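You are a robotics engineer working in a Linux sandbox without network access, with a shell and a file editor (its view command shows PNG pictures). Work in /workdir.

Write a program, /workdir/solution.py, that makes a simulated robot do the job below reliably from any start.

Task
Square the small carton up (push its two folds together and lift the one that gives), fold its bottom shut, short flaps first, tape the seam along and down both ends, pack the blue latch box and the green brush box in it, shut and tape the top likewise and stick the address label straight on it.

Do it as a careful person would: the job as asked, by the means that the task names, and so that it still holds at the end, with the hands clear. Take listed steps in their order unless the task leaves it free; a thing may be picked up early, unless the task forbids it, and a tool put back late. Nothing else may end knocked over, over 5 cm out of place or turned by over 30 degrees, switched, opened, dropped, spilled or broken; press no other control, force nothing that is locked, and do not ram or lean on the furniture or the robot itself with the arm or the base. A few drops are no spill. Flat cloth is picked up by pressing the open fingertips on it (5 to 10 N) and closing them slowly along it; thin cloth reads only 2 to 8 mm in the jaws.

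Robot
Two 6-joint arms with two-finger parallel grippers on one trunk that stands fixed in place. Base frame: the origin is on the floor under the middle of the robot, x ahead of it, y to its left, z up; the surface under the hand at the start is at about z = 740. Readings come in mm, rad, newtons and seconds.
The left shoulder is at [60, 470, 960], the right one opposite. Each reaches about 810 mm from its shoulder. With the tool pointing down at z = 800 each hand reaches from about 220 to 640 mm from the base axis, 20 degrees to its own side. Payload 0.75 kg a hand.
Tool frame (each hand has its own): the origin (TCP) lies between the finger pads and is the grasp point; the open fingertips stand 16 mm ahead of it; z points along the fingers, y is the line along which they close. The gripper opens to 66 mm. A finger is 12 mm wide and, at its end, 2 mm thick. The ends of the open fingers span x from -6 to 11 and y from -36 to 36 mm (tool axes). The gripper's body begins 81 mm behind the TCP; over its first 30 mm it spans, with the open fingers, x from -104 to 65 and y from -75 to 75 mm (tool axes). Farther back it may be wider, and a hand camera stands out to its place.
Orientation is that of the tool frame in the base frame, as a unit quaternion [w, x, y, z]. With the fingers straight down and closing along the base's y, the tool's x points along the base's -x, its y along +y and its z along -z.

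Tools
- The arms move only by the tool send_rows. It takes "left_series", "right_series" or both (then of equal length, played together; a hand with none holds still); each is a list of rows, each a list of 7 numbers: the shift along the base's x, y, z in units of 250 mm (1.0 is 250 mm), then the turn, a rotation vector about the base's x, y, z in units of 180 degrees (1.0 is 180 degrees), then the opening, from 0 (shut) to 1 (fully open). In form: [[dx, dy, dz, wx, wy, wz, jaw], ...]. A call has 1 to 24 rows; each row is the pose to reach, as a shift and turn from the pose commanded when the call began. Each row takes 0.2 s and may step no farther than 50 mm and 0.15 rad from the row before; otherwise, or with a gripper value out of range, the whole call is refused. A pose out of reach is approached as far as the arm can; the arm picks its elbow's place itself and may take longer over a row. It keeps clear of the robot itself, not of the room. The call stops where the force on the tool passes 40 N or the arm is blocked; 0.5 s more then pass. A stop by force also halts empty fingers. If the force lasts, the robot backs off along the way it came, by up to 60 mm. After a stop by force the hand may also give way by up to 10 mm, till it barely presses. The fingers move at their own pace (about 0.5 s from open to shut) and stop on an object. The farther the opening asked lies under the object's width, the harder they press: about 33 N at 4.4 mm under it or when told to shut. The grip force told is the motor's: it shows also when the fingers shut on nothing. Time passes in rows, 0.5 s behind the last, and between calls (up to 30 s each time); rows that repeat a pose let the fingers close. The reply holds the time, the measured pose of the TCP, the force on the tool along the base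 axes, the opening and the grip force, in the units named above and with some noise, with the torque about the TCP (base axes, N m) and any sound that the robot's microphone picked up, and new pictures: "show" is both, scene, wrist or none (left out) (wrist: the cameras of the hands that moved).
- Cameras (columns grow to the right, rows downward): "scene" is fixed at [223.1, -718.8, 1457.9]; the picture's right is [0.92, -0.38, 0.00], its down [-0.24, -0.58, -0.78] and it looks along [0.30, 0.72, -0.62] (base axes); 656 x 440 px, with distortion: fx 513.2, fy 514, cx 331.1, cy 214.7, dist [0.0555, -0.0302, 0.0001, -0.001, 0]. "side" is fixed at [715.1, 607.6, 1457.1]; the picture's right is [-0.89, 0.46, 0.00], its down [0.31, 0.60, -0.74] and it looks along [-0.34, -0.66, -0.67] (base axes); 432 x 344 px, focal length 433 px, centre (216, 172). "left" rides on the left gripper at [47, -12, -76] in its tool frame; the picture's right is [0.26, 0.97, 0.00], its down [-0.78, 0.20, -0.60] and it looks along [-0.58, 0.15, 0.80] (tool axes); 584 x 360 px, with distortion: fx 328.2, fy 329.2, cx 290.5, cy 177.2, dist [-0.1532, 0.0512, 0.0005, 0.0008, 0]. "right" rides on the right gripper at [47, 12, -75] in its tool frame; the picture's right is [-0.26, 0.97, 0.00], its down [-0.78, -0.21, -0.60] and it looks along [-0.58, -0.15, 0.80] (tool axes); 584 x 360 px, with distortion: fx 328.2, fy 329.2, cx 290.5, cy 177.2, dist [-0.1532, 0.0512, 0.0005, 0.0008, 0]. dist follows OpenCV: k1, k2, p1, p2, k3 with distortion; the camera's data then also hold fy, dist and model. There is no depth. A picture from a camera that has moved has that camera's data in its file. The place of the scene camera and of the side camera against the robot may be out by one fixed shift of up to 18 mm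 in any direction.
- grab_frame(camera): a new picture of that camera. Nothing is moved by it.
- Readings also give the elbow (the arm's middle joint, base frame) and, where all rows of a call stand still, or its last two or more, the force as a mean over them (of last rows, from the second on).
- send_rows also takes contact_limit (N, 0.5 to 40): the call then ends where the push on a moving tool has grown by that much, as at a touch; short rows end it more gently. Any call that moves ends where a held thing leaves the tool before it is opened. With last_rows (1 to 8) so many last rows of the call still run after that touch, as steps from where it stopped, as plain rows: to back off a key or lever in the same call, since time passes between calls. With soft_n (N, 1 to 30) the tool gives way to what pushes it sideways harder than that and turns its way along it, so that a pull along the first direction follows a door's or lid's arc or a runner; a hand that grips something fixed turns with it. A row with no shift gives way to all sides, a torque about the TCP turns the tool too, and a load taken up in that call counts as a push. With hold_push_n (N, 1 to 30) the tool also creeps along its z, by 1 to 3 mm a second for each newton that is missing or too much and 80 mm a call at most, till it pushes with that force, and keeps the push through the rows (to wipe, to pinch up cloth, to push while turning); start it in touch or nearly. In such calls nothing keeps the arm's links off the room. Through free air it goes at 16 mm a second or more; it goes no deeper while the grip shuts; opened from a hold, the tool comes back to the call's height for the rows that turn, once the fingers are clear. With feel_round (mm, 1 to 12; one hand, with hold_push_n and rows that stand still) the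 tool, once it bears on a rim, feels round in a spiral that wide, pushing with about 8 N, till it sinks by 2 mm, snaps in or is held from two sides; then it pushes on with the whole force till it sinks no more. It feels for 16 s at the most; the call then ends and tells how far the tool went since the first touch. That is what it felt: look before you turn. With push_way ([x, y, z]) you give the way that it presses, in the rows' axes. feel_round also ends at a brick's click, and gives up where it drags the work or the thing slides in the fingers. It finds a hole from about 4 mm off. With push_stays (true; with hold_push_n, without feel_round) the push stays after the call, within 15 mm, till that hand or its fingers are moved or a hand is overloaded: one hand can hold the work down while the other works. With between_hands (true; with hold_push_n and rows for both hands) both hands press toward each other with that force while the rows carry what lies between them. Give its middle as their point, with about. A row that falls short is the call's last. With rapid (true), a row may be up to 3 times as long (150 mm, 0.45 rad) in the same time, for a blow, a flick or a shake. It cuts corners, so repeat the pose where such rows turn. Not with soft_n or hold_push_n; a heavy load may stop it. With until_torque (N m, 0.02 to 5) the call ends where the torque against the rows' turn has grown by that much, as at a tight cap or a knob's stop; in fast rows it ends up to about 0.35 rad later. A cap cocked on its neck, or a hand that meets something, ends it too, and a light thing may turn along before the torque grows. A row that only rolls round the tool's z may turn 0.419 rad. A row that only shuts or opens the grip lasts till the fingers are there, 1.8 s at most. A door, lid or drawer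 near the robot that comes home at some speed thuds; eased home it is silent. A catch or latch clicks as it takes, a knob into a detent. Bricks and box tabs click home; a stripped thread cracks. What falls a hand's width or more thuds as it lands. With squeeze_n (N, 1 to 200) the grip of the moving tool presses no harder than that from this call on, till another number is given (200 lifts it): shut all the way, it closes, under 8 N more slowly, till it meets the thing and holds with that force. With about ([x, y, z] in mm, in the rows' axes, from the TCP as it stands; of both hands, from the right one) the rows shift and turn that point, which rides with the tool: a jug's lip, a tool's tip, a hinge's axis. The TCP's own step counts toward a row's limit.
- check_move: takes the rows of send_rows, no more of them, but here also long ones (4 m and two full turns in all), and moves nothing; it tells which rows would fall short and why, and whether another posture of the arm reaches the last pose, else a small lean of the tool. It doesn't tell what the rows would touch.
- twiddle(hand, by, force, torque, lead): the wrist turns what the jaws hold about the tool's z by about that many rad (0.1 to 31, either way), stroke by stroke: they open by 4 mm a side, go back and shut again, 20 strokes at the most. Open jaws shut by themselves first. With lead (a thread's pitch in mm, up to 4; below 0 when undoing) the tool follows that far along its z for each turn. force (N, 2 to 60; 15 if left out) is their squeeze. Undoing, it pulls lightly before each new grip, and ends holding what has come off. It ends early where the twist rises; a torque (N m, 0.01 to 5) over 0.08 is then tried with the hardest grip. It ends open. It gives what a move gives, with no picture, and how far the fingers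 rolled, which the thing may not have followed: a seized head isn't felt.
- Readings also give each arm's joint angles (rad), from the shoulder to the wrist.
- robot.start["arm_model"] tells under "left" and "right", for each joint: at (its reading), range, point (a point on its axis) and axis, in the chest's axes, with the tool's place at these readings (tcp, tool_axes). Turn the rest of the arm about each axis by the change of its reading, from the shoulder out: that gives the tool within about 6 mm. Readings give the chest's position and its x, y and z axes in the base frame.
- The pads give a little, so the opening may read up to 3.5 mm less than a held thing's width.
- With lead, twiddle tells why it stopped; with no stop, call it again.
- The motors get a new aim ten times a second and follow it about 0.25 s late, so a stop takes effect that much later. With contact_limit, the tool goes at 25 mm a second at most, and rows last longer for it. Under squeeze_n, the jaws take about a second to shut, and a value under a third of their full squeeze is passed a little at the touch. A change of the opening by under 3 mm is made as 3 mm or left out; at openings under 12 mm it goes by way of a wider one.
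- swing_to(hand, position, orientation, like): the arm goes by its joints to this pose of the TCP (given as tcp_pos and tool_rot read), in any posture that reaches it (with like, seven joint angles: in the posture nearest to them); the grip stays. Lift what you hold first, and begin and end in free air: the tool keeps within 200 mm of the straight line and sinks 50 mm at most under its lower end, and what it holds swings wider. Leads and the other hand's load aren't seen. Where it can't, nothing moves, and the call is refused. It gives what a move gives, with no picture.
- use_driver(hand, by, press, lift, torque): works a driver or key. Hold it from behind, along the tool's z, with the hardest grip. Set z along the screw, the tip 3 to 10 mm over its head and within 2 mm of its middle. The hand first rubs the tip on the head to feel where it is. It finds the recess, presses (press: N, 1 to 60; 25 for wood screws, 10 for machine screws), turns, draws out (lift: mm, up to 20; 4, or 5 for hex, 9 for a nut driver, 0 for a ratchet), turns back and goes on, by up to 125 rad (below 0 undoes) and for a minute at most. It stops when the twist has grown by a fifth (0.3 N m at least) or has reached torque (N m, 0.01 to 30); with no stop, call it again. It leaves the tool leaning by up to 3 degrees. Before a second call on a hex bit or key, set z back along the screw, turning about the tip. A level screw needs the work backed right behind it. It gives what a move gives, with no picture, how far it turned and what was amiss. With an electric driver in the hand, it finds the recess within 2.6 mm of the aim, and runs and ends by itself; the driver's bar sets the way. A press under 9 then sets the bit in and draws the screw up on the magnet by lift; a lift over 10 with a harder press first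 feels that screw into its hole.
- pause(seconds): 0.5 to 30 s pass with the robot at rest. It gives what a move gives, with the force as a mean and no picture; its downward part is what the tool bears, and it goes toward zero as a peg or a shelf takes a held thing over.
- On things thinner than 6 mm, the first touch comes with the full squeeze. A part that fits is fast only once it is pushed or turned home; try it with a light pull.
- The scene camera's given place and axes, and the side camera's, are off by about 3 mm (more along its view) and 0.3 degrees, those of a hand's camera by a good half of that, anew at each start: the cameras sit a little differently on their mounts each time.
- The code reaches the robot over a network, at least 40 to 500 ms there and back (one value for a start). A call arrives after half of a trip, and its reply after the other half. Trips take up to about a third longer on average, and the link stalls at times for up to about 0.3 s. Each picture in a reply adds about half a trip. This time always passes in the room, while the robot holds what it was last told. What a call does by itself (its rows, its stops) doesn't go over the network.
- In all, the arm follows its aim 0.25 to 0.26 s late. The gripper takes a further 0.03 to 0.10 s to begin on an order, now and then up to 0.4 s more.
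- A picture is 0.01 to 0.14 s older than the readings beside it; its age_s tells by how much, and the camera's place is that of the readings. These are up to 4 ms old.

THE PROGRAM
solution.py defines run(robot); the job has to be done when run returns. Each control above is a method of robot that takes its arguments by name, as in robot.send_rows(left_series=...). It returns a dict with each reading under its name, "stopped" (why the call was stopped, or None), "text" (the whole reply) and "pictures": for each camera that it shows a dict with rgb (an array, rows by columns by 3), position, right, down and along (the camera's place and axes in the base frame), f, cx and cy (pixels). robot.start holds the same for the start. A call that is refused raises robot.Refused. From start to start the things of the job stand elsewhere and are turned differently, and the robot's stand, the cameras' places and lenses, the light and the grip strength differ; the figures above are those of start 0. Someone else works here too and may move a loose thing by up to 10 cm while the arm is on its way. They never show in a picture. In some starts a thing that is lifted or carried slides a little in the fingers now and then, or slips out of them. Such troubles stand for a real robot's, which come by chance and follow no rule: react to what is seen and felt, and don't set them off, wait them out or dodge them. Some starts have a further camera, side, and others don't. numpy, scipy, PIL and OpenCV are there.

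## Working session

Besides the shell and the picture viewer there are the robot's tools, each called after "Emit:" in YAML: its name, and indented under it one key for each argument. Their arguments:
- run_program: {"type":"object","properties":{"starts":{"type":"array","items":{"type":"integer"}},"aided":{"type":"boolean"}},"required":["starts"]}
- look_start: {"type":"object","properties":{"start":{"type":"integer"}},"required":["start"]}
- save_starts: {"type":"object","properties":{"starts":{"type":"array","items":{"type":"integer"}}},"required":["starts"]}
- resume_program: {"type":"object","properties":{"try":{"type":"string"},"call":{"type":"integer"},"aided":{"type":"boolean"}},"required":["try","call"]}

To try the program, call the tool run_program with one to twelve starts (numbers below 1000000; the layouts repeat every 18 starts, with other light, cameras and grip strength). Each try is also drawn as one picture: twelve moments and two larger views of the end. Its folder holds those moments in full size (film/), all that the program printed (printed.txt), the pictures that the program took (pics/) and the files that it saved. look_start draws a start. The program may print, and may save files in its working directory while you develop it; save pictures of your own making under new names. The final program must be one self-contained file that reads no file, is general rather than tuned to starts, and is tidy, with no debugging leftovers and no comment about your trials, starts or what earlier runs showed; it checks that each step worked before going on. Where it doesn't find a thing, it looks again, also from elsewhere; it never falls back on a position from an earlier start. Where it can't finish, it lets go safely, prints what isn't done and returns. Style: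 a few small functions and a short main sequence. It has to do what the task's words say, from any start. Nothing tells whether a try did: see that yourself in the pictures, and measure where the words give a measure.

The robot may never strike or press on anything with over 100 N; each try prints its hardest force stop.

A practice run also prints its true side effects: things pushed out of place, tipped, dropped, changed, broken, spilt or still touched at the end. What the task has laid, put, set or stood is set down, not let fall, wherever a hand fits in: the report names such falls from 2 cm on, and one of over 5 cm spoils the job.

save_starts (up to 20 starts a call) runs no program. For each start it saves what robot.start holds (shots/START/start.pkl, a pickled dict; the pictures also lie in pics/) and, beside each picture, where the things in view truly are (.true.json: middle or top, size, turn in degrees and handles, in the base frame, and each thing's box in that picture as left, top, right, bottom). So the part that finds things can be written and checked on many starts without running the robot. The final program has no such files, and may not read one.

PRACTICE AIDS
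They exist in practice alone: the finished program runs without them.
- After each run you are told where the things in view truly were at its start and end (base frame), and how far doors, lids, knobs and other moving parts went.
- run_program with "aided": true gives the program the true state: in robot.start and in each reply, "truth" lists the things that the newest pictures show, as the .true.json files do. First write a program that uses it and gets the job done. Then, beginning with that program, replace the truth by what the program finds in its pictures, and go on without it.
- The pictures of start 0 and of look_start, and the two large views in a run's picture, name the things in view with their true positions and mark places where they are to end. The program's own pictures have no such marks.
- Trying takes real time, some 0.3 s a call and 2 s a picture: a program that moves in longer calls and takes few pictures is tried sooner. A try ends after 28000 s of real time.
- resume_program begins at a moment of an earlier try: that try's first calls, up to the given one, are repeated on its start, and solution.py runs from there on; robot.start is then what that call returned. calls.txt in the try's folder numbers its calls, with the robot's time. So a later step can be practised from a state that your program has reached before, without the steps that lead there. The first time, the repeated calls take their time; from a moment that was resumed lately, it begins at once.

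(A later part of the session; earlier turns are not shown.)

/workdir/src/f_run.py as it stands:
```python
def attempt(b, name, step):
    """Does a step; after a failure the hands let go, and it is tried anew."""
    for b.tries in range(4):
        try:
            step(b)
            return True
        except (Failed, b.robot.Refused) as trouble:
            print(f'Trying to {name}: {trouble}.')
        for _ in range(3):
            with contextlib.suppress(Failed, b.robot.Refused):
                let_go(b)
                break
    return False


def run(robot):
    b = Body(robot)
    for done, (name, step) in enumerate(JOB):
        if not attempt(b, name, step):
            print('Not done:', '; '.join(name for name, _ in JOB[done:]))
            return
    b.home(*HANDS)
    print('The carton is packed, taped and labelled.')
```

```bash
cd /workdir && cat src/d_plan.py; cat dev/mk.py; cat dev/x_gun.py; cat dev/ed.py
```

```text
# ---------------------------------------------------------------- the hands' poses at the work
# A standing carton points its length to the left hand's end; the left hand also has the side that lies across.

FOLD_FINGER, TOP_FINGER = vec(2.5, -33, TIP), vec(2.5, 33, TIP)
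TOP = HINGE[0] + BOARD                                   # the shut flaps' face, from the carton's middle
GRIP = vec(-193, 31, -11), rot(Y, -52) @ frame(-Z, -Y)   # the hand on the hanging tape gun, in the gun's axes
GUN_MASS, GUN_WEIGHT, GUN_FLEX = vec(-115, 48, 0), 4.5, math.radians(4.2) / 1000
GUN_HULL = np.array([(*(centre + radius * flat(a)[:2]), side) for side in (-29, 29) for a in range(0, 360, 45)
                     for centre, radius in (((-104, 59), 57), ((-5, 5), 22), ((-283, 33), 14))])
SPLAY = 69                                               # how far the long flaps are bent outward
LEAN = 12                                                # of the hand that packs a box
SEATS = {BLUE: 35, GREEN: -35}                           # across the carton; the short flaps swing past the boxes' ends


def stop_pose(carton, out=0., up=0.):
    """The left fingertips on the table, against the flat carton's left fold."""
    return tip(carton.at(-LONG / 2 - 2 - out, 0, up - BOARD), tilt(carton.heading, 40, -90))


def fold_pose(carton, angle, out=0., up=0., lean=15):
    """A right finger in the groove of the fold that rises."""
    c, s, _ = flat(angle)
    return tip(carton.at(LONG / 2 + WIDE * c + out, 0, WIDE * s + up), tilt(carton.heading + 180, lean, 90), FOLD_FINGER)


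def bend_pose(carton, angle, along, up=0.):
    """The other finger on the wall that has become the top, with the first one lifted out of the groove."""
    return tip(carton.at(along, 0, WIDE * flat(angle)[1] + BOARD + up), tilt(carton.heading + 180, -3, 90), TOP_FINGER)


def pinch_pose(carton, out=0., pitch=0.):
    """The right hand on the upper bottom flap of the lying carton; pitched, it keeps its body off the plinth."""
    c, s, _ = flat(carton.angles[0])
    return carton.at(WIDE * c, 58 + out, WIDE * s + BOARD / 2 + pitch), rot(-carton.along, pitch) @ frame(-carton.across, -Z)


def hang_pose(carton, up=0.):
    """The same grip on the standing carton."""
    return carton.at(0, -(WIDE + BOARD) / 2, 58 + up), frame(-Z, carton.across)


def carry_pose(carton, up=0.):
    return tip(carton.at(0, -(WIDE + BOARD) / 2, HINGE[0] + 30 + up), frame(-Z, -carton.across))


def splay_pose(carton, hand, bend, up=0.):
    """Pinching a long flap that is bent outward."""
    s = SIDE[hand]
    pose = tip(carton.at(35 * s, s * (WIDE + BOARD) / 2, HINGE[0] + 44 + up), leaning(s * carton.along, 22, carton.across))
    return swung(pose, carton.at(0, s * WIDE / 2, HINGE[0]), rot(s * carton.along, bend))


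def hold_pose(carton, up=0., skew=0.):
    """The left hand on its short flap, whose wall may stand askew."""
    pose = tip(carton.at(LONG / 2 + 3, 0, HINGE[1] + 42 + up), leaning(carton.along, 5 + up / 5, -carton.along))
    return swung(pose, carton.at(LONG / 2), rot(Z, skew))


def crease_pose(carton, hand, inside, up, gap=SPAN):
    """Astride an end wall, the inner fingertip so far inside it and over the short flap's hinge."""
    out = SIDE[hand] * carton.along
    return tip(carton.at(SIDE[hand] * (LONG / 2 - inside), 0, HINGE[1] + up), leaning(out, 8, -out), vec(2.5, gap / 2, TIP))


def push_pose(carton, hand, bend, radius=55.):
    """Shut fingertips on the outside of a long flap."""
    s = SIDE[hand]
    point = carton.at(0, s * WIDE / 2, HINGE[0]) + rot(-s * carton.along, bend) @ (radius * Z + 5 * s * carton.across)
    return tip(point, tilt(carton.heading + 45 + 90 * s, 45, 180))


def roof_pose(carton, up=0.):
    """The left hand astride the seam, holding both long flaps down."""
    return tip(carton.at(10, 0, TOP + up), tilt(carton.heading + 180, 40, 180))


def side_pose(carton, up=0., out=0.):
    """The left hand holding the carton down beside the seam."""
    return tip(carton.at(10, 60 + out, TOP + up), tilt(carton.heading + 120, 42))


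def rest_pose(gun, up=0., ahead=0.):
    """The right hand on the handle of the lying tape gun."""
    return gun.at(ahead - 190, -31, up - 2), leaning(-gun.along, 10, gun.across)


def tape_pose(carton, along, up, pitch, force=np.zeros(3), grip=GRIP):
    """The gun's roller in line with the seam, its handle at a pitch; the grip gives under the force and the weight."""
    axes = np.column_stack([-carton.along, Z, -carton.across]) @ rz(-math.radians(pitch))
    torque = np.cross(-axes @ grip[0], force) + np.cross(axes @ (GUN_MASS - grip[0]), GUN_WEIGHT * Z)
    return carton.at(along, 0, TOP + up) + axes @ grip[0], turn(GUN_FLEX * (torque @ axes[:, 2]) * axes[:, 2]) @ axes @ grip[1]


def end_of(carton, hand, skew):
    """The carton turned about the middle of the wall at a hand's end, as far as that wall stands askew."""
    end = SIDE[hand] * LONG / 2
    return Thing(carton.at(end) - end * flat(carton.heading + skew), carton.heading + skew)


def clamp_pose(carton, hand, level, roll, lean, out=0., yaw=0.):
    """Open jaws astride one of two opposite upright edges, rolled about the diagonal between them."""
    s, bisector = SIDE[hand], unit(carton.along + carton.across)
    corner = carton.at(LONG / 2 + BOARD, WIDE / 2 + BOARD) - carton.centre
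    middle = vec(*carton.centre[:2], level)
    pose = tip(middle + s * (corner + (out - 33) * bisector), leaning(s * bisector, 90 - lean, s * np.cross(Z, bisector)))
    return swung(pose, middle, rot(Z, yaw) @ rot(corner, -roll))


def box_pose(box, lean=LEAN, up=0., cant=0.):
    """The left hand on a box, its body leaned along the box; cant tips both across, about the box's lower edge."""
    pose = tip(box.at(0, 0, 18 - box.half[2]), leaning(box.along, lean, box.across))
    return moved(swung(pose, box.at(0, np.sign(cant) * box.half[1], -box.half[2]), rot(box.along, cant)), up * Z)


def seat(carton, kind):
    """A box in its place in the carton, and the cant that keeps the hand off the wall."""
    box = Thing(carton.at(2, SEATS[kind], kind.level + 7 - carton.centre[2]), carton.heading, made(kind, (0, 0, 0)).half, kind)
    return box, -12 * np.sign(SEATS[kind])


def label_pose(point, heading, pitch):
    """Pinching the label's end, with a finger above it and one below."""
    return tip(point, leaning(-flat(heading), 90 - pitch, Z))


def peel_pose(label, pitch, along, up):
    return label_pose(label.at(along + 17 - label.half[0], 0, up), label.heading, pitch)


def lay_pose(carton, hand, along, up):
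    s = SIDE[hand]
    return label_pose(carton.at(s * along, 35 * s, TOP + up), carton.heading + 90 + 90 * s, 22)


def dab_pose(carton, hand, along, up=0.):
    """The other hand's fingertips on the label that a hand lays."""
    s = SIDE[hand]
    return tip(carton.at(s * along, 35 * s, TOP + up), tilt(carton.heading + (-60 if s > 0 else 150), 30))


# ---------------------------------------------------------------- where to work

def best(options, margins, enough):
    """The first option with margins of at least enough, or else the one whose least margin is largest."""
    choice, top = None, -np.inf
    for option in options:
        least = enough
        for margin in margins(option):
            least = min(least, margin)
            if least <= top:
                break
        else:
            choice, top = option, least
            if top >= enough:
                break
    return choice, top


def around(thing, offsets):
    """A thing at places round its own, the nearest first."""
    return (thing.to(thing.place + d) for d in sorted(offsets, key=lambda d: np.linalg.norm(d * (1, 1, 2))))


def bent(carton, *angles):
    return made(carton.kind, carton.place, angles)


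def squaring_poses(carton):
    squared = Thing(carton.centre, carton.heading, angles=[90])
    yield from (('left', stop_pose(carton, out, up), 0) for out, up in ((-15, 0), (15, 0), (20, 90)))
    yield from (('right', fold_pose(carton, angle, 12), SPAN) for angle in (2, 45, 90))
    yield 'right', bend_pose(carton, 135, -40), SPAN
    yield from (('right', pinch_pose(squared, *p), SPAN) for p in ((0, 0), (100, 12)))


def splaying_poses(carton):
    return ((hand, splay_pose(carton, hand, *p), 0) for hand in HANDS for p in ((0, 52), (SPLAY, 0)))


def closing_poses(carton):
    for hand in HANDS:
        yield from ((hand, crease_pose(carton, hand, *p), SPAN) for p in ((-22, 95), (46, 0), (36, -38)))
        yield from ((hand, push_pose(carton, hand, *p), 0) for p in ((-68, 95), (0, 55), (100, 50)))
    yield from (('left', pose, SPAN) for pose in (roof_pose(carton), roof_pose(carton, 85), side_pose(carton), hold_pose(carton, 60)))
    yield from (('right', tape_pose(carton, *p), 22) for p in ((-150, -55, 110), (-95, 16, 98), (138, 10, 33), (160, -50, 58)))


def turning_poses(carton):
    for hand in HANDS:
        yield from ((hand, clamp_pose(carton, hand, *p), SPAN)
                    for p in ((844, 0, 30, 45), (955, 0, 10), (955, 90, 0), (955, 180, -10), (816, 180, -35, 50, -10)))


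def packing_poses(carton):
    for kind in SEATS:
        box, cant = seat(carton, kind)
        yield from (('left', box_pose(box, LEAN, up, cant), SPAN) for up in (0, 185))
    yield from splaying_poses(carton)


def labelling_poses(carton, hand):
    yield from ((hand, lay_pose(carton, hand, *p), 10) for p in ((25, 65), (39, 7), (150, 60)))
    yield from ((OTHER[hand], dab_pose(carton, hand, along), 0) for along in (-40, 48))


def working_poses(carton, hand):
    return itertools.chain(closing_poses(carton), closing_poses(upright(carton)), turning_poses(carton),
                           splaying_poses(carton), labelling_poses(upright(carton), hand))


def upright(carton):
    return Thing((*carton.centre[:2], ON_BOTTOM), carton.heading, carton.half, UPRIGHT, carton.angles)


def footprint(carton):
    """Points round where a standing carton is worked on and turned."""
    return np.array([vec(*carton.centre[:2], z) + 140 * flat(a) for a in range(0, 360, 10) for z in (760, 810)])


def swept(carton):
    """Points of a lying carton, flat and bent over."""
    places = grid(range(-215, 261, 25), range(-127, 128, 23))
    return np.array([carton.at(a, c, max(0, -0.85 * (a + LONG / 2))) for a, c in places])


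LOOSE = (CARTON, BLUE.name, GREEN.name)


def plan_work(b):
    """Where the carton is best shut and taped, and where packed."""
    def margins(carton, poses, inset):
        yield carton.centre[0] - b.front - inset
        yield b.clearance(footprint(carton), LOOSE)
        yield from (b.room(hand, pose, gap, LOOSE + (GUN.name,)) for hand, pose, gap in poses)
        p, R = tape_pose(carton, -165, -60, 110)
        yield b.clearance(p + (GUN_HULL - GRIP[0]) @ GRIP[1] @ R.T, LOOSE + (GUN.name,))

    hand, _ = plan_label(b, b.found[LABEL.name])
    offsets = grid(range(-90, 91, 10), range(-120, 121, 10), range(-14, 15, 7))
    work, _ = best(around(made(INVERTED, (370, -65, 137), [90]), offsets), lambda c: margins(c, working_poses(c, hand), 80), 10)
    packing, _ = best(around(upright(work), offsets[offsets[:, 2] == 0]), lambda c: margins(c, packing_poses(c), 70), 20)
    return work, packing


def squaring_margins(b, carton):
    yield carton.at(75)[0] - b.front - 60
    yield from (b.room(hand, pose, gap, LOOSE) for hand, pose, gap in squaring_poses(carton))
    yield b.clearance(swept(carton), LOOSE) - 5


def plan_squaring(b, carton):
    """The nearest place at which both hands can square the carton up, and the least margin there."""
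    offsets = grid(range(-240, 141, 12), range(-120, 241, 12), range(-35, 36, 7))
    return best(around(carton, offsets), lambda place: squaring_margins(b, place), 16)


def plan_grip(b, box):
    """The box headed to the end toward which the hand leans, and how far it leans."""
    options = [(box.to(box.place + (0, 0, flip)), lean) for lean in (LEAN, 0, -12, 24, -24, 36, -36, 45) for flip in (0, 180)]
    return best(options, lambda o: (b.room('left', box_pose(*o, up), SPAN, [box.kind.name]) for up in (0, 60)), 8)[0]


def traffic_of(b):
    """Points, low over the table, that the hands and the carton have yet to pass."""
    poses, points = [*working_poses(b.work, 'left'), *packing_poses(b.packing)], [footprint(b.work), footprint(b.packing)]
    carton = b.found[CARTON]
    if carton.kind is LYING:
        squaring, _ = plan_squaring(b, carton)
        poses += squaring_poses(squaring)
        points += [swept(squaring), bounds(carton).points(12)]
    points = np.vstack(points + [hull(pose, gap) for _, pose, gap in poses])
    return points[points[:, 2] < 830]


def parking_margins(b, spot, lean, traffic):
    """What is there now counts for more than what may pass later."""
    corners, own = spot.points(5), [CARTON, spot.kind.name]
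    yield min(corners[:, 0].min() - b.front, b.edge - corners[:, 1].max()) + 12
    yield 4 * (b.clearance(corners, own) - 8)
    yield 8 + spot.distance(traffic) / 2
    opened = bounds(bent(b.packing, 90, -45, 0, -45, 0))
    for pose in (box_pose(spot, *p) for p in ((LEAN, 0), (LEAN, 120), (lean, 0))):
        yield min(4 * (b.room('left', pose, SPAN, own) - 8), opened.distance(hull(pose, SPAN)))


def plan_parking(b, box, lean):
    """The nearest place for a box that is out of the way and from which it can be packed."""
    spots = grid(range(b.front + 25, 640, 15), range(-40, b.edge - 20, 15), range(0, 360, 30)) - box.place
    spots[:, 2] = nearest(spots[:, 2], 0, 360)
    traffic = traffic_of(b)
    return best(around(box, spots), lambda spot: parking_margins(b, spot, lean, traffic), 20)[0]


def plan_label(b, label):
    """The hand that takes the label, and its pitch."""
    options = [(hand, pitch) for hand in HANDS for pitch in (55, 62, 48)]
    return best(options, lambda o: (b.room(o[0], peel_pose(label, o[1], *p), 46, [LABEL.name, 'feeder']) for p in ((0, 0), (20, 130))), 8)[0]
# usage: mk.py LAST TRIES [run:start:mark ...]      builds the practice program;   mk.py final   builds the real one
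import sys, glob, base64, pickle, os, py_compile, zlib
parts = sorted(glob.glob('/workdir/src/[a-e]_*.py'))
if sys.argv[1] == 'final': out = '\n\n'.join(open(f).read() for f in parts + ['/workdir/src/f_run.py'])
else:
    out = '\n\n'.join(open(f).read() for f in parts + ['/workdir/dev/tools.py'] + ([os.environ['X']] if os.environ.get('X') else [])); sts = []
    for a in sys.argv[3:]:
        r, s, m = a.split(':'); d = '/workdir/runs/%03d_start%s' % (int(r), s); sts.append(pickle.load(open(d + '/mark_%s.pkl' % m, 'rb'))); print('resume', d.split('/')[-1], 'call', sts[-1]['n'])
    out += 'LAST, TRIES = %s, %s\nRESUME = %r\n' % (sys.argv[1], sys.argv[2], base64.b64encode(zlib.compress(pickle.dumps(sts))).decode() if sts else None)
open('/workdir/solution.py', 'w').write(out); py_compile.compile('/workdir/solution.py', doraise=True)
_hold_gun = hold_gun
def hold_gun(b, grip):
    _hold_gun(b, grip)
    if grip is not GRIP and not DRY: log('   GAUGE tcp', grip[0], 'rot', -np.degrees(rotvec(grip[1] @ GRIP[1].T)))
A,B,C,D,E_,F='/workdir/src/a_motion.py','/workdir/src/b_sight.py','/workdir/src/c_look.py','/workdir/src/d_plan.py','/workdir/src/e_job.py','/workdir/src/f_run.py'
def sub(f,a,b,n=1):
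    s=open(f).read(); assert s.count(a)>=1,(f,a); open(f,'w').write(s.replace(a,b,n))
def fn(f,name,text):
    """replace top-level function name by text"""
    import re
    s=open(f).read(); a=re.search(r'^def %s\('%name,s,re.M).start(); m=re.search(r'\n\n\n(?=\S)',s[a:]); b=a+m.start() if m else len(s.rstrip('\n'))
    open(f,'w').write(s[:a]+text.strip('\n')+s[b:] if text else s[:a]+s[b+3:])
def meth(f,name,text):
    import re
    s=open(f).read(); a=re.search(r'^    def %s\('%name,s,re.M).start(); m=re.search(r'\n\n(?=    def |    @|\n)',s[a:]); b=a+m.start() if m else len(s.rstrip('\n'))
    open(f,'w').write(s[:a]+text.strip('\n')+s[b:])
```

```bash
cd /workdir && cat dev/off.py; cat dev/all.sh; cat dev/lg.sh; cat dev/gl.py; cat tmp/g14.py; ls dev tmp | head -150
```

```text
"""offline loading of views"""
import sys, glob, pickle, json, types, time
import numpy as np, cv2
S = types.ModuleType('S')
for f in sorted(glob.glob('/workdir/src/[a-d]_*.py')): exec(compile(open(f).read(), f, 'exec'), S.__dict__)
np.set_printoptions(precision=1, suppress=True, linewidth=200)
def calls(d):
    f = open(d + '/calls.pkl', 'rb'); out = []
    try:
        while 1: out.append(pickle.load(f))
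    except EOFError: return out
def load(run, start, lo=0, hi=10**9):
    d = '/workdir/runs/%03d_start%d' % (run, start) if isinstance(run, int) else run; C = calls(d)
    st = pickle.load(open('/workdir/shots/%d/start.pkl' % start, 'rb')) if 'left' not in C[0][2].get('pictures', {}) else C[0][2]
    arms = {h: S.Arm(h, st) for h in S.HANDS}; views = []; truth = {}
    marks = sorted(glob.glob(d + '/mark_*.pkl')) or sorted(glob.glob('/workdir/runs/*_start%d/mark_1.pkl' % start))
    if marks:
        for h in S.HANDS: arms[h].lens = pickle.load(open(marks[-1], 'rb'))['arms'][h]['lens']
    files = {h: [f for f in sorted(glob.glob(d + '/pics/*_%s.png' % h))] for h in S.HANDS}
    pos = {f: json.load(open(f[:-4] + '.json'))['position'] for h in files for f in files[h]}
    for i, (n, k, r, x) in enumerate(C):
        truth.update({t['name']: t for t in r.get('truth', [])})
        if 'left_tcp_pos' in r:
            for a in arms.values(): a.read(r)
        if n == 'grab_frame' and k['camera'] in S.HANDS:
            h = k['camera']; p = dict(r['pictures'][h]); f = [f for f in files[h] if np.allclose(pos[f], p['position'], atol=.11)][0]; files[h].remove(f)
            num = x['n'] if x else i
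            if not lo <= num <= hi: continue
            if x: arms[h].offset, arms[h].askew = x['cal'][h]
            p['rgb'] = cv2.imread(f)[:, :, ::-1]; v = S.View(arms[h], p); v.who, v.file, v.picture, v.n, v.truth = x and [w[0] for w in x['who']], f, p, num, dict(truth); views.append(v)
    return arms, views, truth
PAL = dict(table=(150, 110, 70), grey=(70, 70, 70), tan=(110, 160, 200), blue=(255, 0, 0), green=(0, 200, 0), yellow=(0, 255, 255), orange=(0, 120, 255), white=(255, 255, 255))
def classes(v):
    im = np.uint8(v.rgb[:, :, ::-1] * .96).copy()
    for n, c in PAL.items(): im[v.shows[n]] = c
    return im
def tile(ims, cols, scale, out='/workdir/tmp/a.png'):
    ims = list(ims); ims += [np.zeros_like(ims[0])] * (-len(ims) % cols)
    cv2.imwrite(out, cv2.resize(np.vstack([np.hstack(ims[i:i + cols]) for i in range(0, len(ims), cols)]), None, fx=scale, fy=scale, interpolation=cv2.INTER_AREA if scale < 1 else cv2.INTER_CUBIC))
def overlay(v, *solids, gamma=.7):
    im = np.uint8(255 * (v.rgb[:, :, ::-1] / 264) ** gamma).copy()
    for s in solids: cv2.drawContours(im, cv2.findContours(v.draw(s), cv2.RETR_LIST, cv2.CHAIN_APPROX_NONE)[0], -1, (0, 0, 255), 1)
    return im
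cd /workdir; timeout 560 python3 dev/fake.py $1 > tmp/d1.txt 2>&1 & timeout 560 python3 dev/fake.py $2 > tmp/d2.txt 2>&1; wait; cat tmp/d1.txt tmp/d2.txt
# lg.sh run start from_mark to_mark [regex]
awk -v a="$3" -v b="$4" 'BEGIN{on=(a==0)} /^== mark/{on=($3>=a && $3<b)} on' /workdir/runs/$(printf %03d $1)_start$2/log.txt | grep -v " t \(look\|calibration_views\|sweep\|survey\|let_go\)" | grep -E "${5:-.}" | sed 's/ t\[[^]]*\]//; s/ b\[0 [0?] [0?] [0?]\]//; s/ z-1$//; s/ z\[-\?0\.[01][0-9]\?, \(1.0\|0.99\), -\?0.0\]//; s/, / /g; s/'"'"'//g' | cut -c1-${W:-170}
# gl.py run start lo hi : true roller against the program's estimate
import sys; sys.path.insert(0,'/workdir/dev')
from gunlog import *
run,start,lo,hi=map(int,sys.argv[1:5]); d='/workdir/runs/%03d_start%d'%(run,start); C=calls(d); T={}
arm=S.Arm('right',pickle.load(open('/workdir/shots/%d/start.pkl'%(start%18),'rb')))
for n,k,r,x in C:
    T.update({t['name']:t for t in r.get('truth',[])})
    if not x or not lo<=x['n']<=hi or n!='send_rows' or 'right_series' not in k or 'yellow tape gun' not in T: continue
    t=T['yellow tape gun']; arm.read(r); arm.offset=x['cal']['right'][0]; p,R=arm.pose; G0=R@S.GRIP[1].T; o,G,_=gun_axes(t,G0)
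    if arm.gap>30: continue
    c,Rc=S.cframe(T); cart=S.Thing(c,S.nearest(S.bearing(Rc[:,0]),135)); l=cart.local(o)-(0,0,S.TOP); u=cart.axes@G[:,0]
    axle=R@S.GRIP[1][2]; m=cart.local(p+S.turn(S.GUN_FLEX*(arm.torque@axle)*axle)@R@(-S.GRIP[0]@S.GRIP[1]))-(0,0,S.TOP)
    who=[w for w in x['who'] if w[0] not in('play','move','g','f','roll','run','send','shift','travel','trim','grip')][-1]
    print('#%d %s (%d %d %d) p%d err%s rot%s tcp%s g%.0f %s'%(x['n'],who[0][:6]+str(who[1])[-2:],*l,math.degrees(math.atan2(-u[2],-u[0])),(m-l).round().astype(int),np.degrees(S.rotvec(G0.T@G)).round().astype(int),(G.T@(p-o)).round().astype(int),arm.gap,r['text'].partition('heard')[2].partition('\n')[0][2:20]))
import sys; sys.path.insert(0,'/workdir/dev')
from gunlog import *
for d in sorted(glob.glob('/workdir/runs/%s_start*'%sys.argv[1])):
    C=calls(d); arm=S.Arm('right',pickle.load(open('/workdir/shots/0/start.pkl','rb'))); T={}; prev=None
    for n,k,r,x in C:
        T.update({t['name']:t for t in r.get('truth',[])})
        if not x or n not in('send_rows','pause'): continue
        who=[w[0] for w in x['who']]
        if 'start_tape' not in who: prev=None; continue
        t=T['yellow tape gun']; arm.read(r); arm.offset=x['cal']['right'][0]; p,R=arm.pose; G0=R@S.GRIP[1].T; o,G,_=gun_axes(t,G0)
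        c,Rc=S.cframe(T); cart=S.Thing(c,S.nearest(S.bearing(Rc[:,0]),135)); l=cart.local(o)-(0,0,S.TOP)
        wl=[v for k_,v in T.items() if k_ in('small carton left wall','small carton right wall')]
        top=c[2]<820; sk=(wl[0]['now']-90)*(1 if top else -1)
        w=cart.axes@G[:,2]; w0=cart.axes@G0[:,2]
        s='(%4.0f %3.0f %3.0f) yaw %4.1f hand %4.1f tilt %4.1f'%(*l,math.degrees(math.asin(w[0])),math.degrees(math.asin(w0[0])),math.degrees(math.asin(w[2])))
        if n=='pause': prev=s+' F%3.0f'%(cart.axes@arm.force)[0]
        elif prev: print(d[-2:],'top' if top else 'bot',x['n'],'skew %4.1f'%sk,prev,'->',s,r['text'].partition('heard')[2].partition('\n')[0][2:20]); prev=None
dev:
all.sh
build.py
calib_test.py
calls.py
chroma.py
collect.py
core.py
crop.py
devtools.py
dry.py
e1.py
e10.py
e11.py
e12.py
e13.py
e14.py
e15.py
e16.py
e17.py
e18.py
e19.py
e2.py
e20.py
e21.py
e22.py
e23.py
e24.py
e25.py
e3.py
e4.py
e5.py
e6.py
e7.py
e8.py
e9.py
ed.py
fake.py
fric.py
geo.py
gl.py
gun.py
gunlog.py
jointdata.py
kin.py
last.sh
layouts.py
lg.sh
lib0.py
mk.py
mont.py
off.py
scene.py
series.py
t_cal.py
t_dump.py
t_find.py
t_lim.py
t_plan.py
t_study.py
t_study2.py
tools.py
tops.py
vis.py
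x_gun.py

tmp:
a.png
b.png
c.png
calls.pkl
d.png
d1.txt
d2.txt
e1.py
e2.py
e3.py
e4.py
edges0.pkl
edges1.pkl
edges10.pkl
edges13.pkl
edges14.pkl
edges17.pkl
edges2.pkl
edges3.pkl
edges4.pkl
edges5.pkl
edges7.pkl
edges9.pkl
fitj.py
fitj2.py
fitj3.py
fitk.py
g1.py
g10.py
g11.py
g12.py
g13.py
g14.py
g2.py
g3.py
g4.py
g5.py
g6.py
g7.py
g8.py
g9.py
gauge.pkl
held.pkl
jd.pkl
layouts.png
leaf.py
log.txt
mark_1.pkl
mark_10.pkl
mark_11.pkl
mark_12.pkl
mark_13.pkl
mark_14.pkl
mark_15.pkl
mark_16.pkl
mark_2.pkl
mark_3.pkl
mark_4.pkl
mark_5.pkl
mark_6.pkl
mark_7.pkl
mark_8.pkl
mark_9.pkl
mark_creased.pkl
mark_cut.pkl
mark_down.pkl
mark_end.pkl
mark_far.pkl
mark_gunback.pkl
mark_in.pkl
mark_long1.pkl
mark_longs.pkl
mark_looked.pkl
mark_near.pkl
mark_ontop.pkl
mark_over.pkl
mark_p45.pkl
mark_packed.pkl
mark_pinch.pkl
mark_pinched.pkl
mark_pre.pkl
mark_pressed.pkl
mark_ready.pkl
```

```bash
cd /workdir && cat dev/tools.py; cat dev/gunlog.py; python3 tmp/g14.py 056
```

```text
import pickle, base64, time, traceback, zlib
np.set_printoptions(precision=1, suppress=True, linewidth=200)
LOG = open('log.txt', 'w'); DRY = False
def log(*a): print(*a, file=LOG, flush=True)
class Rec:
    def __init__(s, robot):
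        s._r = robot; s.start = robot.start; s.Refused = robot.Refused; s.f = open('calls.pkl', 'wb'); s.n = 0; s.truth = {t['name']: t for t in robot.start.get('truth', [])}; s.last = robot.start; s.time = 0; s.body = None
        pickle.dump(('start', {}, s.strip(robot.start), None), s.f)
    def strip(s, r): return {k: (v if k != 'pictures' else {c: {a: b for a, b in p.items() if a != 'rgb'} for c, p in v.items()}) for k, v in r.items()}
    def __getattr__(s, n):
        def f(**k):
            r = getattr(s._r, n)(**k); s.n += 1; s.last = r; s.time = r.get('time_s', s.time); b = s.body
            who = [(fr.name, fr.lineno) for fr in traceback.extract_stack(limit=9) if 'solution' in fr.filename]
            pickle.dump((n, k, s.strip(r), dict(n=s.n, who=who, cal={h: (a.offset, a.askew) for h, a in b.arm.items()})), s.f); s.f.flush()
            s.truth.update({t['name']: t for t in r.get('truth', [])})
            if r.get('stopped'): log('  #%d STOP' % s.n, r['stopped'][11:90])
            for l in r['text'].split('\n'):
                if 'heard' in l and l.replace('rip', '').strip(', ') != 'heard:': log('  #%d' % s.n, l[:60])
            return r
        return f
def cframe(T):
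    A, P = [], []
    for n, d, h in (('left', vec(111.75, 0, 0), 46.7), ('right', vec(-111.75, 0, 0), 46.7), ('back', vec(0, 76.75, 0), 50.7), ('front', vec(0, -76.75, 0), 50.7)):
        w = T.get('small carton %s wall' % n if n != 'front' else 'small carton')
        if w: A.append(d); P.append(w['centre'])
        for e, s in (('bottom', -1), ('top', 1)):
            f = T.get('small carton %s %s flap' % (n, e))
            if f: A.append(d + s * h * Z); P.append(f['pivot'])
    A, P = np.array(A), np.array(P, float)
    R = Rotation.align_vectors(P - P.mean(0), A - A.mean(0))[0].as_matrix()
    return P.mean(0) - R @ A.mean(0), R
def state(r):
    T = {t['name']: t for t in r.get('truth', [])}
    if not T or DRY: return ''
    f = lambda n: ('%d' % round(T['small carton ' + n]['now'])) if 'small carton ' + n in T else '?'
    w = f('left wall') if f('left wall') != '?' else f('right wall')
    s = 'w%s' % w + ''.join(' %s[%s]' % (e[0], ' '.join(f('%s %s flap' % (k, e)) for k in ('left', 'right', 'front', 'back'))) for e in ('bottom', 'top'))
    try:
        if w != '?' and abs(int(w) - 90) > 20: t = T['small carton']; return s + ' C(%d %d %d) h%d' % (*t['centre'], t['yaw'])
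        c, R = cframe(T); return s + ' c(%.0f %.0f %.0f) h%.0f z%s' % (*c, math.degrees(math.atan2(R[1, 0], R[0, 0])) % 180, ('%+d' % round(R[2, 2]) if abs(R[2, 2]) > .9995 else R[2].round(2).tolist()))
    except Exception: return s
def iv(v): return '(' + ' '.join('%d' % round(x) for x in v) + ')'
def caller(depth=3):
    st = [fr for fr in traceback.extract_stack(limit=12)[:-2] if 'solution' in fr.filename and fr.name not in ('shift', 'f', 'g', 'home', 'travel', 'trim', 'move', 'release')]
    return '%s:%d' % (st[-1].name, st[-1].lineno)
def spy():
    def wrap(name):
        old = getattr(Body, name)
        def g(b, *a, **k):
            r = old(b, *a, **k); hands = [a[0]] if name == 'grip' else list(a[0]) if name in ('move', 'travel') else []
            log('#%d %ds %s %s' % (b.robot.n, b.robot.time, name[0], caller()), *['%s%s e%s F%s g%.0f' % (h[0].upper(), iv(b.arm[h].where()), iv(b.arm[h].miss), iv(b.arm[h].force), b.arm[h].gap) for h in hands], state(b.robot.last))
            return r
        setattr(Body, name, g)
    for n in ('move', 'travel', 'grip'): wrap(n)
    G = globals(); old_match = G['match']
    def g(views, guess):
        thing, seen = old_match(views, guess); T = B0.robot.truth; k = thing.kind
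        t = T.get({'blue box': 'blue latch box', 'green box': 'green brush box', 'label': 'address label', 'stuck label': 'address label', 'tape gun': 'yellow tape gun', 'leaflet': 'carton leaflet'}.get(k.name))
        log('   SEE', k.name, 'guess', iv(guess.place), '->', thing.place, thing.angles if len(thing.angles) else '', seen, '%.2f %d' % agreement(views, k.colours, solids_of(thing)), t and ('true', t['centre'], t['yaw'], t.get('tilt')) or state(B0.robot.last))
        return thing, seen
    if not DRY: G['match'] = g
def pack_thing(t): return dict(centre=t.centre, heading=t.heading, half=t.half, kind=t.kind and [n for n in KINDS if globals()[n] is t.kind][0], angles=t.angles)
def unpack_thing(d): return Thing(**dict(d, kind=d['kind'] and globals()[d['kind']]))
KINDS = 'STUCK BLUE GREEN LABEL GUN LEAFLET LYING INVERTED UPRIGHT'.split()
def mark(b, name, step):
    st = dict(n=b.robot.n, step=step, truth=b.robot.truth, arms={h: dict(a.__dict__) for h, a in b.arm.items()}, things={k: pack_thing(t) for k, t in b.things.items()}, found={k: pack_thing(t) for k, t in b.found.items()},
              fallen={k: pack_thing(t) for k, t in b.fallen.items()}, other={k: v for k, v in b.__dict__.items() if k in ('front', 'edge')}, places={k: pack_thing(v) for k, v in b.__dict__.items() if k in ('work', 'packing')})
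    pickle.dump(st, open('mark_%s.pkl' % name, 'wb')); log('== mark', name, 'call', b.robot.n, JOB[step][0] if step < len(JOB) else 'end')
def begin(robot):
    global B0
    spy(); rec = Rec(robot)
    if not RESUME: b = B0 = rec.body = Body(rec); return b, 0
    p = robot.start['left_tcp_pos'] + robot.start['right_tcp_pos'] if isinstance(robot.start['left_tcp_pos'], list) else np.r_[robot.start['left_tcp_pos'], robot.start['right_tcp_pos']]
    sts = pickle.loads(zlib.decompress(base64.b64decode(RESUME)))
    st = min(sts, key=lambda s: np.abs(np.r_[s['arms']['left']['reading'][0], s['arms']['right']['reading'][0]] - p).sum())
    b = B0 = rec.body = Body.__new__(Body); b.robot, b.heard, b.arm = rec, '', {}
    for h in HANDS: b.arm[h] = Arm.__new__(Arm); b.arm[h].__dict__.update(st['arms'][h]); setattr(b, h, b.arm[h])
    b.things, b.found = ({k: unpack_thing(d) for k, d in st[n].items()} for n in ('things', 'found'))
    b.fallen = {k: unpack_thing(d) for k, d in st.get('fallen', {}).items()}; [a.drop() for a in b.arm.values()]
    b.__dict__.update(st['other']); b.__dict__.update({k: unpack_thing(d) for k, d in st['places'].items()}); rec.n = st['n']; rec.truth = {**st['truth'], **rec.truth}
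    return b, st['step']
def run(robot):
    b, first = begin(robot)
    try:
        for i in range(first, min(LAST + 1, len(JOB))):
            if i > first: b.wait(.5); mark(b, str(i), i)
            if DRY: robot.tag = str(i)
            for b.tries in range(TRIES):
                try: JOB[i][1](b); break
                except Failed as e:
                    log('FAILED', JOB[i][0], ':', e)
                    if not DRY: b.robot.grab_frame(camera='scene')
                    for _ in range(3):
                        try: let_go(b); break
                        except Failed as e: log('LET GO FAILED', e)
                    if b.tries == TRIES - 1: return
            if i == 0: log('cal', *[np.degrees(a.offset) for a in b.arm.values()], b.front, b.edge)
            if i == 1: log('plan', b.work.place, b.packing.place)
            if not DRY: b.robot.grab_frame(camera='scene')
        b.wait(.5); mark(b, str(i + 1), i + 1); log('DONE')
    except Exception:
        log(traceback.format_exc())
        if DRY: raise
# gunlog.py run start lo hi : true gun pose against the hand and the carton
import sys; sys.path.insert(0,'/workdir/dev')
from off import *
import math
from scipy.optimize import least_squares
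from scipy.spatial.transform import Rotation
src=open('/workdir/dev/tools.py').read(); i=src.index('def cframe'); j=src.index('def state'); exec(src[i:j], S.__dict__)
def gun_axes(t, G0):
    a=np.subtract(t['centre'],t['handles'][0])
    def res(x):
        G=S.turn(x)@G0; u=G[:,0]; h=math.hypot(u[0],u[1])
        return np.r_[(G@[93.5,17,0]-a)/0.6, (math.degrees(math.acos(np.clip(G[2,2],-1,1)))-t['tilt'])/0.4, h*((S.bearing(u)-t['yaw']+180)%360-180)/0.5, x/0.5]
    r=least_squares(res,np.zeros(3)); G=S.turn(r.x)@G0
    return np.array(t['centre'])-G@[-141.5,50.5,0],G,r.cost
if __name__=='__main__':
  run,start,lo,hi=map(int,sys.argv[1:5]); d='/workdir/runs/%03d_start%d'%(run,start); C=calls(d); T={}
  arm=S.Arm('right',pickle.load(open('/workdir/shots/%d/start.pkl'%start,'rb')) if 'left' not in C[0][2].get('pictures',{}) else C[0][2])
  for n,k,r,x in C:
    T.update({t['name']:t for t in r.get('truth',[])})
    if not x or not lo<=x['n']<=hi or 'right_tcp_pos' not in r or n!='send_rows' or 'right_series' not in k: continue
    t={t['name']:t for t in r.get('truth',[])}.get('yellow tape gun')
    if not t: continue
    arm.read(r); arm.offset=x['cal']['right'][0]; p,R=arm.pose; G0=R@S.GRIP[1].T
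    o,G,cost=gun_axes(t,G0); rel=np.degrees(S.rotvec(G0.T@G)); tcp=G.T@(p-o)
    c,Rc=S.cframe({k:v for k,v in T.items()}); h=S.nearest(S.bearing(Rc[:,0]),135); cart=S.Thing(c,h)
    l=cart.local(o)-(0,0,S.TOP); u,w=cart.axes@G[:,0],cart.axes@G[:,2]
    print('#%d %-12s roller(%4.0f %3.0f %4.0f) pitch %5.1f axle yaw %5.1f tilt %5.1f | in grip rot%s tcp%s F%s g%.1f %s'%(x['n'],x['who'][-2][0] if x['who'][-2][0]!='play' else [w[0] for w in x['who'] if w[0] not in('play','move','g','f','roll','run')][-1],*l,math.degrees(math.atan2(-u[2],-u[0])),math.degrees(math.asin(w[0])),math.degrees(math.asin(w[2])),rel.round(0),tcp.round(0),(cart.axes@arm.force).round(0),arm.gap,r['text'].partition('heard')[2].partition('\n')[0][:30]))
72 bot 335 skew  2.5 (-125   7 -54) yaw  2.3 hand  3.0 tilt -1.1 F -4 -> (-125   7  -5) yaw  2.0 hand  3.4 tilt -1.0 rip
73 bot 269 skew  2.0 (-124   2 -60) yaw -0.4 hand  0.3 tilt  1.1 F -5 -> (-126   4 -14) yaw  1.9 hand  0.3 tilt  2.0 rip, rip
73 top 499 skew -2.3 (-125   3 -61) yaw -0.5 hand -2.5 tilt  1.9 F -2 -> (-125   4 -14) yaw -0.5 hand -2.5 tilt  1.9 snap, rip, rip
74 bot 263 skew  2.1 (-125  -4 -57) yaw  0.8 hand  3.6 tilt -0.8 F -6 -> (-125  -3  -9) yaw  2.9 hand  3.6 tilt  0.1 rip, rip
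74 top 508 skew -2.3 (-126  -1 -60) yaw -0.7 hand -0.9 tilt -0.0 F -6 -> (-126  -3 -13) yaw -1.8 hand -0.8 tilt  0.1 snap, rip, rip
75 bot 254 skew  1.6 (-127   2 -59) yaw -0.1 hand  1.2 tilt  0.9 F -7 -> (-126   1 -11) yaw -0.4 hand  1.0 tilt  1.1 rip, rip
75 top 478 skew -1.8 (-125  -5 -58) yaw -0.3 hand -0.6 tilt  2.0 F -7 -> (-126  -5 -13) yaw -0.1 hand -0.7 tilt  2.0 snap, rip, rip
76 bot 261 skew  2.4 (-125   2 -59) yaw  1.4 hand  1.3 tilt  0.1 F -8 -> (-125   0 -11) yaw  1.3 hand  0.8 tilt  0.2 rip, rip
76 top 490 skew -2.5 (-125  -1 -56) yaw -3.1 hand -1.9 tilt  0.1 F -4 -> (-126   2 -10) yaw  0.2 hand -1.8 tilt  0.9 snap, rip, rip
77 bot 236 skew  1.7 (-125  -4 -61) yaw  1.1 hand  0.9 tilt  1.2 F -5 -> (-125   0 -13) yaw  2.4 hand  0.8 tilt  0.9 rip, rip
77 top 471 skew -1.9 (-126  -0 -59) yaw -1.8 hand -1.7 tilt  1.0 F -7 -> (-126  -0 -10) yaw -1.8 hand -2.1 tilt  1.2 snap, rip, rip
78 bot 290 skew  1.9 (-125  -0 -58) yaw -0.1 hand  2.7 tilt -0.8 F -5 -> (-126   3 -11) yaw  2.9 hand  2.7 tilt  0.1 
78 bot 296 skew  1.9 (-127  -1 -60) yaw  2.2 hand  5.7 tilt -1.1 F -6 -> (-126  -2 -13) yaw  2.9 hand  5.9 tilt -0.7 
78 bot 302 skew  1.9 (-126   0 -62) yaw -0.9 hand -0.3 tilt  0.0 F -4 -> (-126  -1 -15) yaw -1.1 hand  0.0 tilt  0.2 
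78 bot 308 skew  1.9 (-125  -7 -66) yaw  0.1 hand  6.7 tilt -1.0 F -7 -> (-125  -9 -18) yaw  1.1 hand  7.0 tilt  0.0 rip, rip
78 top 552 skew -2.1 (-127  -3 -60) yaw -2.3 hand  0.1 tilt  0.2 F -6 -> (-127  -0 -13) yaw  0.1 hand  0.0 tilt  0.9 rip
78 top 641 skew -2.0 (-126  -6 -63) yaw -2.9 hand -1.9 tilt -0.1 F -4 -> (-126  -6 -15) yaw -0.8 hand -1.7 tilt  0.9 snap, rip, rip
79 bot 254 skew  1.7 (-124  -5 -57) yaw  1.3 hand  3.0 tilt  0.0 F -7 -> (-127  -3  -9) yaw  2.2 hand  2.4 tilt -0.0 rip
79 top 475 skew -1.9 (-126  -1 -54) yaw -0.7 hand -0.3 tilt -0.2 F -6 -> (-126  -1  -6) yaw -0.8 hand -0.6 tilt -0.1 rip, rip
80 bot 231 skew  1.7 (-125  -1 -55) yaw  0.6 hand  2.6 tilt  1.2 F -5 -> (-125   1  -6) yaw  0.8 hand  2.5 tilt  1.0 rip
80 top 460 skew -1.9 (-125  -4 -59) yaw -1.0 hand -0.1 tilt  2.1 F -3 -> (-126  -2 -12) yaw -0.7 hand  0.0 tilt  2.0 
80 top 466 skew -1.9 (-126  -5 -60) yaw  1.2 hand  2.7 tilt  1.9 F -4 -> (-125  -4 -12) yaw  1.1 hand  2.7 tilt  1.9 snap, rip
80 top 557 skew -1.9 (-126  -5 -61) yaw -1.5 hand -0.2 tilt  1.9 F -5 -> (-127  -5 -13) yaw -1.5 hand -0.6 tilt  2.1 snap, rip, rip
80 top 637 skew -1.9 (-126  -3 -57) yaw -0.4 hand  0.1 tilt  2.0 F -4 -> (-126  -4  -9) yaw -1.4 hand  0.0 tilt  1.9 snap, rip
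81 bot 255 skew  2.1 (-125  -3 -62) yaw  0.8 hand  2.1 tilt  1.2 F -6 -> (-125  -3 -13) yaw  0.8 hand  2.1 tilt  1.2 
81 bot 262 skew  2.1 (-126  -1 -62) yaw  5.0 hand  4.9 tilt  0.8 F -5 -> (-127  -3 -15) yaw  4.0 hand  4.9 tilt  1.0 
81 bot 268 skew  2.1 (-126  -3 -64) yaw -2.3 hand -1.1 tilt  1.2 F -6 -> (-127  -2 -19) yaw -2.1 hand -1.0 tilt  1.0 
81 bot 275 skew  2.1 (-125  -7 -64) yaw  0.6 hand  5.8 tilt  0.1 F -9 -> (-126 -13 -16) yaw -3.4 hand  5.8 tilt  0.0 
81 bot 352 skew  2.6 (-126  -1 -60) yaw  1.3 hand  1.5 tilt  0.1 F -5 -> (-126  -1 -12) yaw  1.3 hand  1.5 tilt  0.1 rip, rip
81 top 609 skew -2.5 (-126  -3 -57) yaw -0.9 hand -2.6 tilt  0.9 F -2 -> (-124  -2 -10) yaw  0.0 hand -2.3 tilt  0.9 
81 top 616 skew -2.5 (-126  -1 -64) yaw  0.9 hand  0.3 tilt  0.1 F -3 -> (-126  -4 -15) yaw -0.1 hand  0.2 tilt  0.0 snap, rip
```

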